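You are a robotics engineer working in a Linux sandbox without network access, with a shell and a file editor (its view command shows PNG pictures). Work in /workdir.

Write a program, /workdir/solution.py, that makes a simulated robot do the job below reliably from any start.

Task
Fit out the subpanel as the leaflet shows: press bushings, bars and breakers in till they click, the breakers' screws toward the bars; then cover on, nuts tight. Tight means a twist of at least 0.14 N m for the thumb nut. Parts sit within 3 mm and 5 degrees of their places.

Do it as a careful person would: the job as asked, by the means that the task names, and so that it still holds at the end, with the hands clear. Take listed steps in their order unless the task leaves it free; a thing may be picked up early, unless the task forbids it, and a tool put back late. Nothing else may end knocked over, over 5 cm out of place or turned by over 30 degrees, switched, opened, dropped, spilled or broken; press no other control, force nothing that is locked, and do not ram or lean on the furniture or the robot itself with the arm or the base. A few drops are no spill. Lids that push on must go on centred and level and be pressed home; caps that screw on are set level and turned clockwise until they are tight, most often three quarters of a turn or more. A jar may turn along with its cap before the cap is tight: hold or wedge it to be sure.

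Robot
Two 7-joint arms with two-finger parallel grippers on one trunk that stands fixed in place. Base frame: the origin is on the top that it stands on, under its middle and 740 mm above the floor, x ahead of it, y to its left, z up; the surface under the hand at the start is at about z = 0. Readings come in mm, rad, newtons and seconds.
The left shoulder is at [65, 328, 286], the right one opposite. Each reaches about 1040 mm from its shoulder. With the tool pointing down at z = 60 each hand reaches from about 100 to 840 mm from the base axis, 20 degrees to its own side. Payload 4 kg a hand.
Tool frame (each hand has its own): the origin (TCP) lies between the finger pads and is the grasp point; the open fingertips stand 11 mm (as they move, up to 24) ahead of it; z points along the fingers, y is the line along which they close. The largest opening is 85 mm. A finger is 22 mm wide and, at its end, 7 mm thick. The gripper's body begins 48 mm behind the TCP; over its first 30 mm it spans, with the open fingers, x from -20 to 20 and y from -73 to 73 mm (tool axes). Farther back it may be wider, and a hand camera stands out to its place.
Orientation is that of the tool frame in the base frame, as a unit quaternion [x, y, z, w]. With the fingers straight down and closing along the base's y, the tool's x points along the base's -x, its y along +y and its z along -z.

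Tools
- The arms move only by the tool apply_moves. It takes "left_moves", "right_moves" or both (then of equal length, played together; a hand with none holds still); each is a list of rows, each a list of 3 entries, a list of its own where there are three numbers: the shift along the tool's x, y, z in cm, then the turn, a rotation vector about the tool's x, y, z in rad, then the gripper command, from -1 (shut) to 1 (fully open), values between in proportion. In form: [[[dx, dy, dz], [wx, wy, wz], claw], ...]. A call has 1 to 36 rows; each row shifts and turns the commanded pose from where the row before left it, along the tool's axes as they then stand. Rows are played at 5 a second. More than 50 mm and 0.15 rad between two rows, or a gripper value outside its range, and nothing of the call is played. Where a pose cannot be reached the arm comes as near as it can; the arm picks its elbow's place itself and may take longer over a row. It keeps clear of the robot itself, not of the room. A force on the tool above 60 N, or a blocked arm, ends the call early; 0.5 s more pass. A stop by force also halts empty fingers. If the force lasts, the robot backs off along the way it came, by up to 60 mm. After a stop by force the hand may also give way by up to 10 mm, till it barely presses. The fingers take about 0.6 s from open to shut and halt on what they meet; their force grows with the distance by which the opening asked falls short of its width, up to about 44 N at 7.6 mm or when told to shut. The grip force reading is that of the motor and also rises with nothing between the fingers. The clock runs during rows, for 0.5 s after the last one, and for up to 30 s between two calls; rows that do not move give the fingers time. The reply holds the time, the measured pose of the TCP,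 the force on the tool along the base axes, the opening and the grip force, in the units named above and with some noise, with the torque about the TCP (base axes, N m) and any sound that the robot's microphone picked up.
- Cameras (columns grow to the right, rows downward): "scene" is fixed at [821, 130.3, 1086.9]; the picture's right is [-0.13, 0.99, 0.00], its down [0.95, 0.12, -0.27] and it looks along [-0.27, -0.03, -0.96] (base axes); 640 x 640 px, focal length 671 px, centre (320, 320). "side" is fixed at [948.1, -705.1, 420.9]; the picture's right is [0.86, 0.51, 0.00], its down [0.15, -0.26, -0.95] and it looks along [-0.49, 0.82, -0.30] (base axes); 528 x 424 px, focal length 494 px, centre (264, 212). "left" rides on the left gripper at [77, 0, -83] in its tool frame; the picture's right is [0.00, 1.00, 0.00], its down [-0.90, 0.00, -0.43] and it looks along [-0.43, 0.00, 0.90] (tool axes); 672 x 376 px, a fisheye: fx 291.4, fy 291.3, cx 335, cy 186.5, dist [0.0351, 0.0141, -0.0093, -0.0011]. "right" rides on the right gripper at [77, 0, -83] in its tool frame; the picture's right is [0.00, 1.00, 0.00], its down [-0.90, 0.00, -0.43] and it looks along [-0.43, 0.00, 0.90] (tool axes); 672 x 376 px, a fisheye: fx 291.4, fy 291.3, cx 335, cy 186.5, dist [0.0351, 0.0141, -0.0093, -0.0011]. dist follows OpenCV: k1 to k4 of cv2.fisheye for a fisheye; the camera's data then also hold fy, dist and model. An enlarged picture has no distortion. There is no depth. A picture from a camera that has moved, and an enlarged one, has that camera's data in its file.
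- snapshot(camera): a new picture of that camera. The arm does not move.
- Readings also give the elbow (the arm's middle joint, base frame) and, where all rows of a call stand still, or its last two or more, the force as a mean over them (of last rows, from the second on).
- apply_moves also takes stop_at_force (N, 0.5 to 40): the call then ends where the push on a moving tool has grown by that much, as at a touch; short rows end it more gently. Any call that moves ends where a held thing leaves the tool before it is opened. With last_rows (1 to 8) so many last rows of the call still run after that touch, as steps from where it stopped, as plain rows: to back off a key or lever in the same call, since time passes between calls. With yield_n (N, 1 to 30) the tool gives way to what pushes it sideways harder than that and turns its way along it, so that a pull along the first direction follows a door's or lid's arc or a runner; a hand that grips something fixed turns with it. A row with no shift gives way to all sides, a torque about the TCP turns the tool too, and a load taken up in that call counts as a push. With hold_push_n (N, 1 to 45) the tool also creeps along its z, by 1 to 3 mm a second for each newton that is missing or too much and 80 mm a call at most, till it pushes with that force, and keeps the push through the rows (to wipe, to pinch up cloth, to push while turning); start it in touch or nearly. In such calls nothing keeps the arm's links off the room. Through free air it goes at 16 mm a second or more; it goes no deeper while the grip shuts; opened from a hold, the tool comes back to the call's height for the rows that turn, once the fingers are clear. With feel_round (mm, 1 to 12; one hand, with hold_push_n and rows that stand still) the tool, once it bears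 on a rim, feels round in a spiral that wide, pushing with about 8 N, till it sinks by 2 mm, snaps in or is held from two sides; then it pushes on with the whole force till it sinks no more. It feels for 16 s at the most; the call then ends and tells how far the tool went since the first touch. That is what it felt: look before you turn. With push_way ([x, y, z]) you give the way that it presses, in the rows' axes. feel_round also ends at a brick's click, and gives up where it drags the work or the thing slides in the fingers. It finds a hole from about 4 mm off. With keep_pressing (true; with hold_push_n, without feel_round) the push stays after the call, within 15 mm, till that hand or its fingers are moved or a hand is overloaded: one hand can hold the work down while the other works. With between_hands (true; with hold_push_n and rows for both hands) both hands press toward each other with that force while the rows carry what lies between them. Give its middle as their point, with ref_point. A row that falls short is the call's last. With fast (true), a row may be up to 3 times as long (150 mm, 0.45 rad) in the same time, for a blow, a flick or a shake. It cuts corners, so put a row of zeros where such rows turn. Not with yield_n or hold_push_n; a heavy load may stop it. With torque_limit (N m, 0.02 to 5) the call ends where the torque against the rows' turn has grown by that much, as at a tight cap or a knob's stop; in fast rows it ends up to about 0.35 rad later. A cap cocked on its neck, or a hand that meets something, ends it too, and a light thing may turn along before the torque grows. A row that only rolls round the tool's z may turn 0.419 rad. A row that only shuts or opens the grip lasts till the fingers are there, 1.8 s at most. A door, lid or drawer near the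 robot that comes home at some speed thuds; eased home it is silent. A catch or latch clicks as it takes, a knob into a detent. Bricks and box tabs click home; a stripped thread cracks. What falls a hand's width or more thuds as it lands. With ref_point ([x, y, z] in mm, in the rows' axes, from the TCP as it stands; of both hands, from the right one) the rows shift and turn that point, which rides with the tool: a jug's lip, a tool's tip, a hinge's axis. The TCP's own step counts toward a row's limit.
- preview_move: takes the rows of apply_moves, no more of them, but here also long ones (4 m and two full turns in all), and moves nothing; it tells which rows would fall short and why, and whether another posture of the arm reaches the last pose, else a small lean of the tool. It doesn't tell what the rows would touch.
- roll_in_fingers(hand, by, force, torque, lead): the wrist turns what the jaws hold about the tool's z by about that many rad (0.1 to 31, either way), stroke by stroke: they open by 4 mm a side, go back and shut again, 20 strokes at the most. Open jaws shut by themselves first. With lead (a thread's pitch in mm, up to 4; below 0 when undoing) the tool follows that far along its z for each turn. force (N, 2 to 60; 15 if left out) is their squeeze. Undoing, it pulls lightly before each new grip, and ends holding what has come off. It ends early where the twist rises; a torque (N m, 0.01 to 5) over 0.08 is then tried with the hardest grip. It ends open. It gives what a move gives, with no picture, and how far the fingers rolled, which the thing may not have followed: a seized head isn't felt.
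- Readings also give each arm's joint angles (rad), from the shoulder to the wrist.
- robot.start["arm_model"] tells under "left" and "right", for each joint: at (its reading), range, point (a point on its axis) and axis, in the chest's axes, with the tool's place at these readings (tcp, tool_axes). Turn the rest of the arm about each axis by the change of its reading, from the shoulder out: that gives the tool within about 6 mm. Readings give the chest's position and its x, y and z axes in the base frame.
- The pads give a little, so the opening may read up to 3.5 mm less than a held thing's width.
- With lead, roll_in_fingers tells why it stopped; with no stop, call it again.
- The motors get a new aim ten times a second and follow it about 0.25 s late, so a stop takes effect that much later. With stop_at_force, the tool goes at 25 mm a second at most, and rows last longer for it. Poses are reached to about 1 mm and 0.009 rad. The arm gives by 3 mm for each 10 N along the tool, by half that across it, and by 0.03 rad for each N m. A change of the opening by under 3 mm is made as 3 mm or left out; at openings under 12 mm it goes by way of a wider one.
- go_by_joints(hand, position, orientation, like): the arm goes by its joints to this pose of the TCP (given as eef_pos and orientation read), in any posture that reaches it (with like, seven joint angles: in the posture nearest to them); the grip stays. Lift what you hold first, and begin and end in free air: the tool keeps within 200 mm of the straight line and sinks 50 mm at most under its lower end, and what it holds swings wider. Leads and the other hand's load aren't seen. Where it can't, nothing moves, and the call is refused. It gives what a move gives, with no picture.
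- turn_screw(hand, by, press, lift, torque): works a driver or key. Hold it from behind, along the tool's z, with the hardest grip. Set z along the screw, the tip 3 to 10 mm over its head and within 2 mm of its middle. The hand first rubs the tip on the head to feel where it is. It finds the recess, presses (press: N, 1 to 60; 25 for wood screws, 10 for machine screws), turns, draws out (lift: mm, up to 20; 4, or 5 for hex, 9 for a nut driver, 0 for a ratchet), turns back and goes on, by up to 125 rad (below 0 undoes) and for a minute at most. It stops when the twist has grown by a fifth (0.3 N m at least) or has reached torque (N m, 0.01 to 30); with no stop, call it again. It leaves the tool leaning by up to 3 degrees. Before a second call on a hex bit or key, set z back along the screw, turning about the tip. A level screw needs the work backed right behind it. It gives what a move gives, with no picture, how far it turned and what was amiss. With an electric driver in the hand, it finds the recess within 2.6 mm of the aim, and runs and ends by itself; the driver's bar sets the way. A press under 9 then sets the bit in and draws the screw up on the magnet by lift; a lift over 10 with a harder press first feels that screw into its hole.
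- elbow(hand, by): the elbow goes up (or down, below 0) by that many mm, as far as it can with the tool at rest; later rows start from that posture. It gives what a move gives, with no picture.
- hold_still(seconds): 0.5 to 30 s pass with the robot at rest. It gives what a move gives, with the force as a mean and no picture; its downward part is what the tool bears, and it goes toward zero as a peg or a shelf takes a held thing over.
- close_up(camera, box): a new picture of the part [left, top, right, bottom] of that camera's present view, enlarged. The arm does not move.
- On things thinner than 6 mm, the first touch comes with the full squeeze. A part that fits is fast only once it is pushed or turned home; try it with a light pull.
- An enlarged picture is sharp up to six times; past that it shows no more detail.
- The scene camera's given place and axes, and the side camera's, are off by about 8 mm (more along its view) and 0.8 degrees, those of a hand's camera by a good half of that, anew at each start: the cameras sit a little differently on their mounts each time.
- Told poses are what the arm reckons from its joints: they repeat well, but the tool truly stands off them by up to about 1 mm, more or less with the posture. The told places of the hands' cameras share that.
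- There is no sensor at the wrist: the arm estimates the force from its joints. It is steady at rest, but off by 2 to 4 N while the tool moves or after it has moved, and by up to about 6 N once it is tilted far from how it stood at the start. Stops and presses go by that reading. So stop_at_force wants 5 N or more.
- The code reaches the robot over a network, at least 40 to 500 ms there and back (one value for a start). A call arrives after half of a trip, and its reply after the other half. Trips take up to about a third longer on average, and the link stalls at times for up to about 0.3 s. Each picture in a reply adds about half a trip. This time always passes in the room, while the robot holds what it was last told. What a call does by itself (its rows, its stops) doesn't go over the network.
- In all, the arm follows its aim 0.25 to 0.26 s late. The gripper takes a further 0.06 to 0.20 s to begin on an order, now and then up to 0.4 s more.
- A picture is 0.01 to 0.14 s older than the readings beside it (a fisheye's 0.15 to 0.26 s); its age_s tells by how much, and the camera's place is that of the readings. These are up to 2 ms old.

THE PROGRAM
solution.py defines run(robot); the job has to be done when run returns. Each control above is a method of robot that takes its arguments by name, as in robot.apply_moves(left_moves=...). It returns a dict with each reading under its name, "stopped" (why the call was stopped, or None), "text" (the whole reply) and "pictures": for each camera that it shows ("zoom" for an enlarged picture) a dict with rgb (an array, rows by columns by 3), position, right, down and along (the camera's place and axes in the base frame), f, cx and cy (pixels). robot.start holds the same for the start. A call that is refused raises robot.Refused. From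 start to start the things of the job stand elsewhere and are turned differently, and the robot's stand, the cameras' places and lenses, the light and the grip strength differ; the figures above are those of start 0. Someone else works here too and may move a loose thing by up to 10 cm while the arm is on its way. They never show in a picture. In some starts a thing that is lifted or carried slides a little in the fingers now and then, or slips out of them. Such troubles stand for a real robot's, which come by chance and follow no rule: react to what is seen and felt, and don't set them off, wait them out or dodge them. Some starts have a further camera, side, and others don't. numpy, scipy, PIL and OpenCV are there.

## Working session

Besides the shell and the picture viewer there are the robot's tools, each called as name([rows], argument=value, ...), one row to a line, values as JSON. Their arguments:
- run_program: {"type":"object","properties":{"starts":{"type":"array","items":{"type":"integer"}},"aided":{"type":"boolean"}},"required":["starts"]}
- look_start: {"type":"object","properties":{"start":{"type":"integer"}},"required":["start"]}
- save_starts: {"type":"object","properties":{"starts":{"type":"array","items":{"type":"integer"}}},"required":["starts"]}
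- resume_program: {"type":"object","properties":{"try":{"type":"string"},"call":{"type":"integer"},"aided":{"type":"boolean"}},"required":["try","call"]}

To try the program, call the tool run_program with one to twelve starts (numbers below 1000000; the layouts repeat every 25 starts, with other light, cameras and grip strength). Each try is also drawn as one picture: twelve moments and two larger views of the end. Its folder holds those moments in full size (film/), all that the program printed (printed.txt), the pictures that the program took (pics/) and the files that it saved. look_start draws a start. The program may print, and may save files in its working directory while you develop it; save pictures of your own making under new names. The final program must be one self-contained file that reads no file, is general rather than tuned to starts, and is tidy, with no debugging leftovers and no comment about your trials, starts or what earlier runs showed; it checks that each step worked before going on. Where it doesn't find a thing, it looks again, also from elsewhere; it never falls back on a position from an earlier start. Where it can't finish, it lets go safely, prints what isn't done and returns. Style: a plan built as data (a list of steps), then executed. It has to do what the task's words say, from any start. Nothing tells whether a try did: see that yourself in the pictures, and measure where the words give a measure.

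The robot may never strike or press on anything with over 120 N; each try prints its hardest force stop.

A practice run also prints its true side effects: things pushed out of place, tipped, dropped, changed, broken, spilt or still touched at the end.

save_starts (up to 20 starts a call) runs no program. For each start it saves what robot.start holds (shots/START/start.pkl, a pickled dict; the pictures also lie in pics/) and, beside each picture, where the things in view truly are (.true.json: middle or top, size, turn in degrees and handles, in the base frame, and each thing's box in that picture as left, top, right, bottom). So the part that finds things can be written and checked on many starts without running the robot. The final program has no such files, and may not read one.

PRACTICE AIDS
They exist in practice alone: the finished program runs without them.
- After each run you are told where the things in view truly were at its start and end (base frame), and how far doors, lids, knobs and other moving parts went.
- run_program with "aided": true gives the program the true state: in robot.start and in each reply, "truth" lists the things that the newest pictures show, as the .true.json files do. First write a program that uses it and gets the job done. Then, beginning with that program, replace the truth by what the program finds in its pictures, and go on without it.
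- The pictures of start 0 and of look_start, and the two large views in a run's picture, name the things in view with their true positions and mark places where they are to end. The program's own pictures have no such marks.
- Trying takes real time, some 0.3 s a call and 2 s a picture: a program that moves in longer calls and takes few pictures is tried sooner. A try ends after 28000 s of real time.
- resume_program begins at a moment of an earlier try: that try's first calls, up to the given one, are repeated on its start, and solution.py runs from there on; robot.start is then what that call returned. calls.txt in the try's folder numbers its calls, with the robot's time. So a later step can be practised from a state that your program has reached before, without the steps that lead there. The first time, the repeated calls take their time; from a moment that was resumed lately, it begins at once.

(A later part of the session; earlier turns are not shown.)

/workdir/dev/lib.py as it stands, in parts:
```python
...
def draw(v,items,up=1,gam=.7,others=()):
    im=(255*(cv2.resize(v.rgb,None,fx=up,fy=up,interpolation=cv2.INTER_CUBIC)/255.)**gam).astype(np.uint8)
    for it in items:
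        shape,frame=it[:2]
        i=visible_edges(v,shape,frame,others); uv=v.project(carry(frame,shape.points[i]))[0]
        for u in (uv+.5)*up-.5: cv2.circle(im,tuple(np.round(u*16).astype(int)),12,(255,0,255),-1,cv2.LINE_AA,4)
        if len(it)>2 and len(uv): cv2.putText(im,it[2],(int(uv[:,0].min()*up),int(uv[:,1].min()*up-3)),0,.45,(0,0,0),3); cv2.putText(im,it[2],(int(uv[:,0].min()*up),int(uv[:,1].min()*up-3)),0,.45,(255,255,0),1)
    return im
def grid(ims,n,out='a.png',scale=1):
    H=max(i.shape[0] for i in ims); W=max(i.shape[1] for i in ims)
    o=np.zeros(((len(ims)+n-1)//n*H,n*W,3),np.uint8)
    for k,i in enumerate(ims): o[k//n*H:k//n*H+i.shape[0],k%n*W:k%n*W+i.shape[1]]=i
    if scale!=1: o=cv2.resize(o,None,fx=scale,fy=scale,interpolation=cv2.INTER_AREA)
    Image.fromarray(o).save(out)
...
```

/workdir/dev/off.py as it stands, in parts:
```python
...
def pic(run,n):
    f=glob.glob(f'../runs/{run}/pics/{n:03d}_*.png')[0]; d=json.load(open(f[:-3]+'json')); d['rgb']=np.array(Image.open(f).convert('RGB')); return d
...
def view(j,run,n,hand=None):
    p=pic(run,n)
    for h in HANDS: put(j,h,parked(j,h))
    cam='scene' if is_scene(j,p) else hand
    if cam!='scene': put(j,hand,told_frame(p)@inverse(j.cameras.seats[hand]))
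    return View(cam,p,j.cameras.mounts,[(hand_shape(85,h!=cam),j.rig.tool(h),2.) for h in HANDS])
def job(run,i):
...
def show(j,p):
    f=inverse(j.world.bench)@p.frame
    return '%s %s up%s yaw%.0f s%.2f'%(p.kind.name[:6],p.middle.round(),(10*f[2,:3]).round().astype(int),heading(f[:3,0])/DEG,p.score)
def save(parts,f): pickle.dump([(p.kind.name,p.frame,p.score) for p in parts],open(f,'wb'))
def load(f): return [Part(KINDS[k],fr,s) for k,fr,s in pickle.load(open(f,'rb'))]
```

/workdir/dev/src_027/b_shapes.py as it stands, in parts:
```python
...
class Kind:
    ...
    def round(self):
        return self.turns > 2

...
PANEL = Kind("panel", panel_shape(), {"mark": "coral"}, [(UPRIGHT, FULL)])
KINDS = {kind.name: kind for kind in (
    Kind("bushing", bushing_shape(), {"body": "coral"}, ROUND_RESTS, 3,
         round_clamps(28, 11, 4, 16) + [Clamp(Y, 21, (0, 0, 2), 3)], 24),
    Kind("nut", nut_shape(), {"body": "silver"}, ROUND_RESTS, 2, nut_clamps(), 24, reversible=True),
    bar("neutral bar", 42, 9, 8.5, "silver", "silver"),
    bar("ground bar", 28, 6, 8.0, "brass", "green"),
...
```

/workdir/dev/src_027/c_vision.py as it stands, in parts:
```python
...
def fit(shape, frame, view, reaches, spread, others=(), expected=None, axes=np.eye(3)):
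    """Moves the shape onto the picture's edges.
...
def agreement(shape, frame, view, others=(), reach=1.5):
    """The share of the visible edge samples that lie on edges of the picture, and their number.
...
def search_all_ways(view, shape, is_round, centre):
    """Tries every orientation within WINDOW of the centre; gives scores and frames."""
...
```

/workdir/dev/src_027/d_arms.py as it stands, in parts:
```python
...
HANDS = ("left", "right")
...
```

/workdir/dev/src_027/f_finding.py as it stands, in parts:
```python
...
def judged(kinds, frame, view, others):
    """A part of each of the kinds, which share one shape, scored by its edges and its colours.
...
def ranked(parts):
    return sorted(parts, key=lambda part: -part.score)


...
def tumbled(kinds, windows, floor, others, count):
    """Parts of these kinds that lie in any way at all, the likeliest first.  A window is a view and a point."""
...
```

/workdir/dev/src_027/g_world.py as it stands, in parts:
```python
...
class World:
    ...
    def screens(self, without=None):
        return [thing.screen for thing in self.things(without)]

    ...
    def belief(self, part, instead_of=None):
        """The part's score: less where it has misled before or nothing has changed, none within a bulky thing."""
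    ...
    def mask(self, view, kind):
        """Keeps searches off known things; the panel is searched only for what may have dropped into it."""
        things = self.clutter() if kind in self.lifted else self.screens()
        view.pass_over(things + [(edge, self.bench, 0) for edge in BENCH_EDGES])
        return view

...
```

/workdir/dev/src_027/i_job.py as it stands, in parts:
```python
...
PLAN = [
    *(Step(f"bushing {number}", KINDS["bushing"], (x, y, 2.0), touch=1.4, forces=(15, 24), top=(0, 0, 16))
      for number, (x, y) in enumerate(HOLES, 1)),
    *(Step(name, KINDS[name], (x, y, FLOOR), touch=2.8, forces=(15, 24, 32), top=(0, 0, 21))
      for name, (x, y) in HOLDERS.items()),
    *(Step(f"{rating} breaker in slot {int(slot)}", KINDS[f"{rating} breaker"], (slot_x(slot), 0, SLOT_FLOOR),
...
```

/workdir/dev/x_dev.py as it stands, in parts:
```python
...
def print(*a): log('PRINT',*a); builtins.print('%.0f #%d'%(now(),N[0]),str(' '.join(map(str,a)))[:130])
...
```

```bash
cd /workdir/dev; cat > t95.py <<'E'
from off import *
run='027_start116'; j=job(run,116); W=j.world; K=KINDS['15 A breaker']
W.loose=[p for p in load('w116.pkl') if p.kind.name in('cover','tray','nut','leaflet')]; W.seats=[(s.kind,s.seat) for s in PLAN[:11]]; W.lifted={K}
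mid=np.array([421,107,58.]); ims=[]; out={}
for n in map(int,sys.argv[2:]):
    best=None
    for h in HANDS[:1]:
        v=view(j,run,n,h); W.mask(v,K); t=time.time()
        f=tumbled([K],[(v,mid)],W.floor,W.screens(),10)
        print(n,h,np.array(pic(run,n)['position']),'%.0fs'%(time.time()-t),[show(j,p)[7:]+' b%.2f'%W.belief(p) for p in f[:3]],flush=True)
        out[n]=[(p.frame,p.score) for p in f[:10]]
        ims.append(cv2.resize(draw(v,[(K.shape,f[0].frame,'%d %.2f'%(n,f[0].score))],gam=.5),(450,450)))
grid(ims,4,sys.argv[1]); pickle.dump(out,open(sys.argv[1]+'.pkl','wb'))
E
export OMP_NUM_THREADS=1; (python t95.py b.png 701 702 704 705 > o1.txt 2>&1 & python t95.py c.png 744 748 749 752 > o2.txt 2>&1; wait); cat o1.txt o2.txt; python -c "
from lib import *
grid([np.array(Image.open(f)) for f in ('b.png','c.png')],1)"
```

```text
701 left [529.7  31.2 274.1] 3s ['[447. 124.  55.] up[ 0 -4 -9] yaw3 s0.39 b0.00', '[447. 124.  55.] up[ 0 -4 -9] yaw3 s0.39 b0.00', '[442. 133.  55.] up[ 1 -7 -7] yaw0 s0.37 b0.00']
702 left [529.8  31.2 274.1] 3s ['[447. 125.  55.] up[ 0 -4 -9] yaw3 s0.44 b0.00', '[447. 125.  55.] up[ 0 -4 -9] yaw3 s0.44 b0.00', '[444. 127.  52.] up[ 0  4 -9] yaw-177 s0.43 b0.00']
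704 left [528.9 -14.2 274. ] 5s ['[438. 134.  61.] up[-2 10  0] yaw-175 s0.46 b0.00', '[438. 134.  61.] up[-2 10  0] yaw-175 s0.46 b0.00', '[474. 101.  58.] up[  2   2 -10] yaw-0 s0.45 b0.45']
705 left [528.9 -14.2 274.1] 4s ['[442. 130.  58.] up[-2  8 -6] yaw-175 s0.44 b0.00', '[442. 130.  58.] up[-2  8 -6] yaw-175 s0.44 b0.00', '[442. 130.  58.] up[ 2 -8 -6] yaw5 s0.44 b0.00']
744 left [427.9  47.3 276.2] 3s ['[358. 177.  33.] up[-3  0 -9] yaw-89 s0.50 b0.00', '[358. 178.  32.] up[ 3  1 -9] yaw91 s0.50 b0.00', '[393. 149.  79.] up[ 5  2 -8] yaw92 s0.45 b0.45']
748 left [578.1  68.3 275.1] 3s ['[477. 100.  65.] up[ 3  9 -2] yaw162 s0.39 b0.39', '[477. 100.  65.] up[ 3  9 -2] yaw162 s0.39 b0.39', '[454. 132.  53.] up[ 0  5 -9] yaw176 s0.38 b0.00']
749 left [578.   68.3 275.2] 5s ['[477. 100.  65.] up[ 3  9 -2] yaw162 s0.43 b0.43', '[477. 100.  65.] up[ 3  9 -2] yaw162 s0.43 b0.43', '[476. 112.  58.] up[ 0  4 -9] yaw5 s0.39 b0.00']
752 left [516.  133.4 275.4] 4s ['[465. 122.  53.] up[ 0  5 -9] yaw6 s0.38 b0.00', '[465. 122.  53.] up[ 0  5 -9] yaw6 s0.38 b0.00', '[457. 120.  54.] up[-1  6 -8] yaw-2 s0.35 b0.00']
```

View /workdir/dev/a.png

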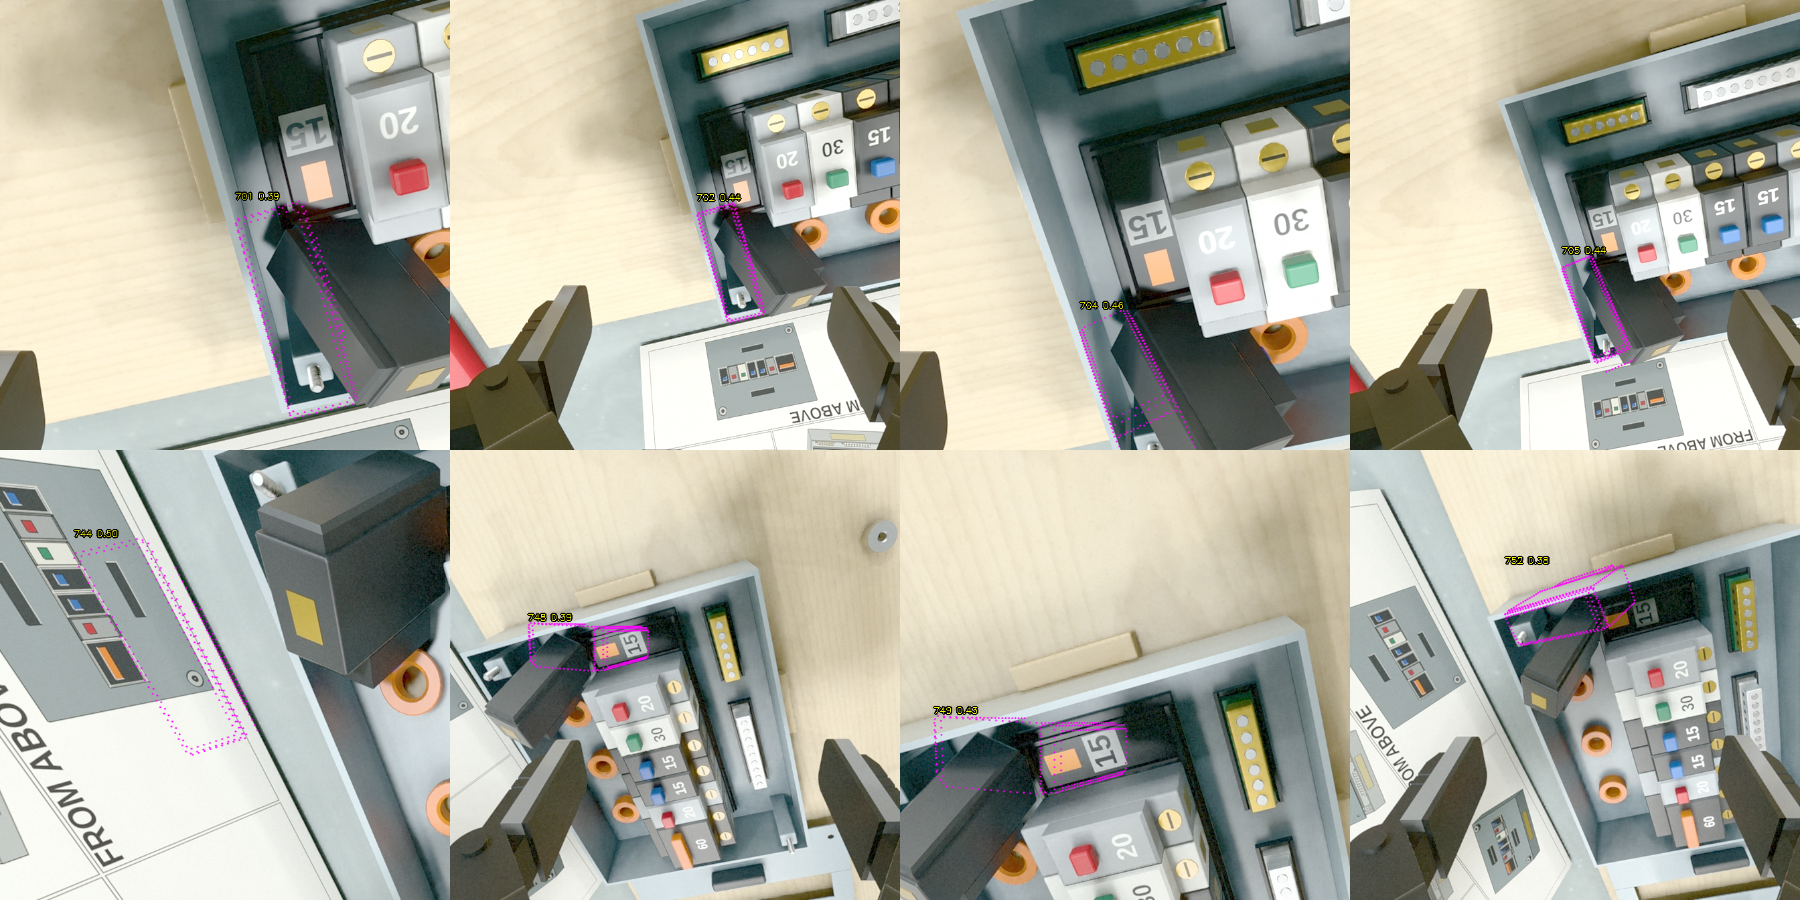

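```bash
cd /workdir/dev; cat > t96.py <<'E'
from off import *
import lib
run='027_start116'; j=job(run,116); W=j.world; K=KINDS['15 A breaker']
W.loose=[p for p in load('w116.pkl') if p.kind.name in('cover','tray','nut','leaflet')]; W.seats=[(s.kind,s.seat) for s in PLAN[:11]]; W.lifted={K}
mid=np.array([421,107,58.]); ims=[]
def hand_of(n):
    s=[]
    for h in HANDS:
        v=view(j,run,n,h); s.append(agreement(PANEL.shape,W.panel,v,W.screens()[1:])[0])
    return HANDS[int(np.argmax(s))],np.round(s,2)
for n in map(int,sys.argv[2:]):
    h,s=hand_of(n); v=view(j,run,n,h); t=time.time()
    peaks=search_all_ways(v,K.shape,False,mid); out=[]
    lib.WINDOW=12
    peaks=search_all_ways(v,K.shape,False,mid)
    for sc,fr in peaks:
        fr=fit(K.shape,fr,v,np.multiply((.14,.1,.07,.05,.04,.03),K.shape.radius),(10,10,8,.2,.2,.2),W.screens())
        out.append(judged([K],fr,v,W.screens())[0])
    f=ranked([p for p in out if np.linalg.norm(p.middle-mid)<8] or out)
    print(n,h,s,[show(j,p)[7:]+' b%.2f e%.2f'%(W.belief(p),agreement(K.shape,p.frame,v,W.screens())[0]) for p in f[:2]],flush=True)
    ims.append(cv2.resize(draw(v,[(K.shape,f[0].frame,'%d %.2f'%(n,f[0].score))],gam=.5),(450,450))); save(f[:1],f'best{n}.pkl')
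grid(ims,4,sys.argv[1])
E
export OMP_NUM_THREADS=1; (python t96.py b.png 701 702 704 705 > o1.txt 2>&1 & python t96.py c.png 744 748 749 752 > o2.txt 2>&1; wait); cat o1.txt o2.txt; python -c "
from lib import *
grid([np.array(Image.open(f)) for f in ('b.png','c.png')],1,scale=.8)"; grep -n 'WINDOW =' src/*.py; cat shots/116/pics/000_scene.true.json 2>/dev/null | head -c 10; sed -n '/^def panel_shape/,/^def /p;/^def bench_edges/,/^def /p' src/b_shapes.py
```

```text
701 right [0.3 0.3] ['[419. 114.  56.] up[ 3  8 -5] yaw-125 s0.64 b0.64 e0.77', '[422. 106.  59.] up[ 4  8 -5] yaw-116 s0.47 b0.47 e0.55']
702 right [0.3 0.3] ['[419. 114.  56.] up[ 3  8 -5] yaw-125 s0.59 b0.59 e0.68', '[423. 112.  55.] up[ 4  6 -7] yaw-134 s0.47 b0.47 e0.57']
704 right [0.2 0.3] ['[419. 100.  55.] up[ 6  7 -4] yaw91 s0.28 b0.00 e0.36']
705 left [0.3 0.3] ['[421. 110.  58.] up[ 6 -4 -7] yaw-131 s0.30 b0.00 e0.40', '[415. 105.  61.] up[-7  2 -7] yaw81 s0.15 b0.15 e0.35']
744 left [0.4 0.2] ['[422. 111.  60.] up[ 3  9 -3] yaw80 s0.36 b0.36 e0.43', '[418. 106.  60.] up[-3  6 -8] yaw57 s0.31 b0.31 e0.37']
748 left [0.5 0.3] ['[423. 109.  60.] up[ 2  8 -5] yaw-126 s0.49 b0.49 e0.64', '[423. 105.  60.] up[-4 -8 -5] yaw66 s0.47 b0.47 e0.61']
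749 left [0.6 0.3] ['[422. 106.  58.] up[ 0 10  0] yaw-149 s0.49 b0.49 e0.57', '[424. 104.  52.] up[ 0 -6 -8] yaw32 s0.47 b0.47 e0.60']
752 left [0.5 0.3] ['[421. 109.  56.] up[ 3  8 -6] yaw-126 s0.51 b0.51 e0.65', '[421. 114.  57.] up[ 1  8 -6] yaw-131 s0.48 b0.48 e0.55']
src/c_vision.py:3:WINDOW = 45.0
def panel_shape():
    shape = Shape(3.0)
    for x in map(slot_x, range(1, 9)):
        shape.outline(rectangle(x - 5.2, x + 5.2, 13.8, 30.2, SLOT_FLOOR))
        shape.paint("mark", (x - 5, 14, SLOT_FLOOR), (x + 5, 30, SLOT_FLOOR), Z)
        shape.outline(rectangle(x - 9.7, x + 9.7, -8.7, 8.7, SLOT_FLOOR))
    shape.outline(rectangle(-125, 125, -100, 100, RIM)).outline(rectangle(-122, 122, -97, 97, RIM))
    for side in (1, -1):
        shape.block(*sorted((side * 122, side * 125)), -100, 100, 0, RIM, edges=False)
        shape.block(-125, 125, *sorted((side * 97, side * 100)), 0, RIM, edges=False)
    for x, y in STUDS:
        shape.block(x - 7, x + 7, y - 7, y + 7, FLOOR, RIM, foot=False).drum(x, y, 2.5, RIM, 69.5, edges=False)
    for x, y in HOLES:
        shape.outline(circle(x, y, 11, FLOOR))
    return shape.block(-107.5, 107.5, -39.3, 39.3, FLOOR, SLOT_FLOOR, edges=False).block(
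        -125, 125, -100, 100, 0, FLOOR, edges=False).done()


def add_nose(shape, poles, x=0.0, z=0.0):
def bench_edges():
    """The board's sides, the table's front and the cleats."""
    spans = [(-360, 360, y, y + 0.1) for y in (-220, 120)] + [(x, x + 0.1, -220, 120) for x in (-360, 360)]
    boxes = [(*span, -BOARD_TOP, 0) for span in spans + [(-700, 700, -500, -262)]] + [(*span, 0, 12) for span in CLEATS]
    return [Shape(1e3).block(*box).done() for box in boxes]


def fingertip(opening):
```

View /workdir/dev/a.png

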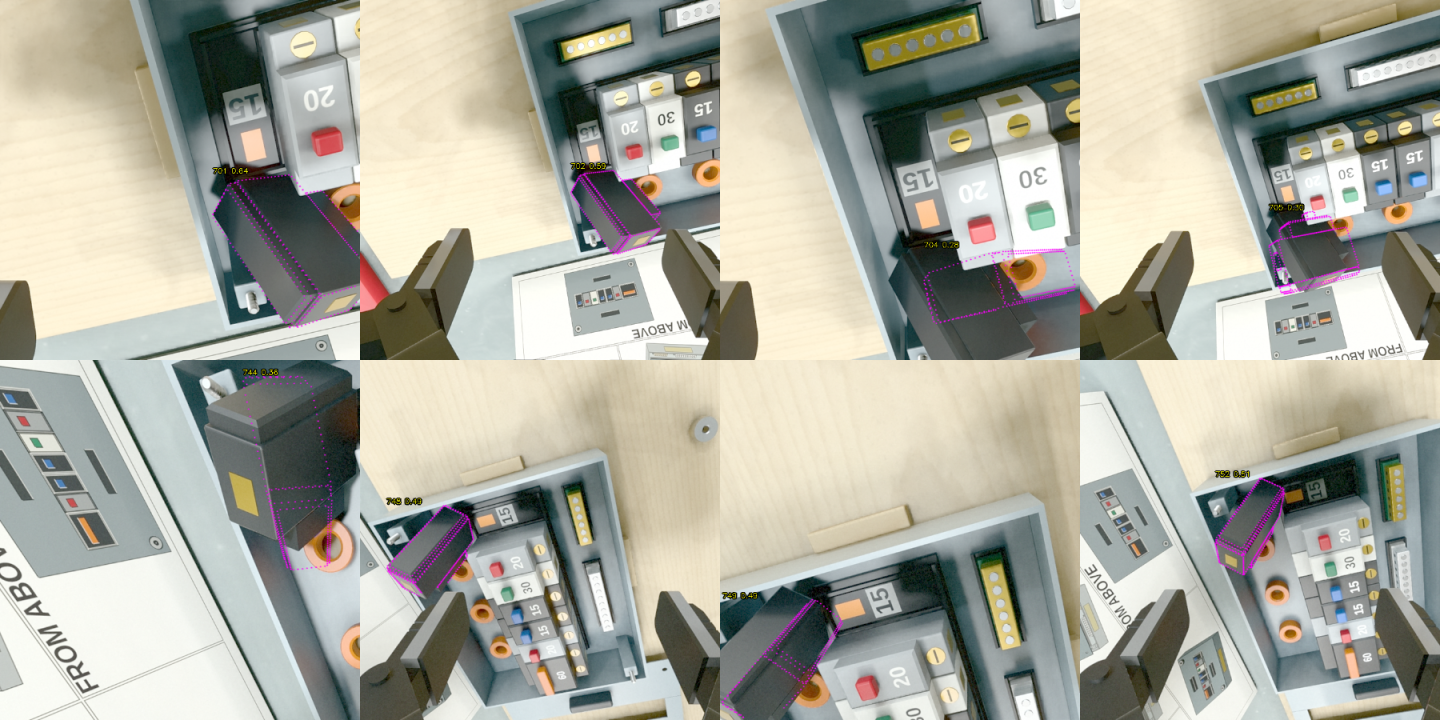

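```bash
cd /workdir; ls; wc -l dev/src/*.py
```

```text
dev
pics
runs
shots
solution.py
start0
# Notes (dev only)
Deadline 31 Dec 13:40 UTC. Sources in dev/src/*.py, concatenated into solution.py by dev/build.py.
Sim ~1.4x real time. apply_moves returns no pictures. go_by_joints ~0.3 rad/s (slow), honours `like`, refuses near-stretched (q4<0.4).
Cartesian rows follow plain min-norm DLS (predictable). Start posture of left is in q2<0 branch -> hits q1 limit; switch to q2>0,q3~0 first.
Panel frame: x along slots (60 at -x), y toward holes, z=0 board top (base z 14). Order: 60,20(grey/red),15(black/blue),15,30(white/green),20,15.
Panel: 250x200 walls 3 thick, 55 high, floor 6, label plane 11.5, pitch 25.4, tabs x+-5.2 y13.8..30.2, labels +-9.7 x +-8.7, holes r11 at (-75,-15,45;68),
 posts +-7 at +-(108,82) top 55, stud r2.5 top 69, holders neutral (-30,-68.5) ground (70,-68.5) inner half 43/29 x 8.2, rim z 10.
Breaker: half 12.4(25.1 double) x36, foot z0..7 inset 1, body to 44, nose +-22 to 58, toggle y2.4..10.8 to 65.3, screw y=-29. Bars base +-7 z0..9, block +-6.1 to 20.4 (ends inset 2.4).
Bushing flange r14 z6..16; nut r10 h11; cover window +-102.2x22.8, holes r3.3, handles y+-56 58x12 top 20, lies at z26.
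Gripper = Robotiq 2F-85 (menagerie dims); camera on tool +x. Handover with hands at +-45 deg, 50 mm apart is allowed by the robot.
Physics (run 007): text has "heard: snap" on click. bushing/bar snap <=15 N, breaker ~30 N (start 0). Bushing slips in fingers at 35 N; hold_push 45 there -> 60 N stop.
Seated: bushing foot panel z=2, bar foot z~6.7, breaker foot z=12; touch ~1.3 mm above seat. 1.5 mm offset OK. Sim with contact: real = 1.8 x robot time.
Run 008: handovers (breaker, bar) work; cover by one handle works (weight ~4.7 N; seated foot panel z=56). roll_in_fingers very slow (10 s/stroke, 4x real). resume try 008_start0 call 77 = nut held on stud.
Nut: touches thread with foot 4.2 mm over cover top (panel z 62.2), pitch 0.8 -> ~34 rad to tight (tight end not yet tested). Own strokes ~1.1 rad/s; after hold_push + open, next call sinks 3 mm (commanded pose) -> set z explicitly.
run_program runs starts in PARALLEL (>=4). Reply costs ~1.1k tokens/start + printed tail -> log to file, print little.
   246 dev/src/a_geom.py
   295 dev/src/b_shapes.py
   280 dev/src/c_vision.py
   250 dev/src/d_arms.py
    60 dev/src/e_cameras.py
   272 dev/src/f_finding.py
   283 dev/src/g_world.py
   285 dev/src/h_planning.py
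   590 dev/src/i_job.py
  2561 total
```

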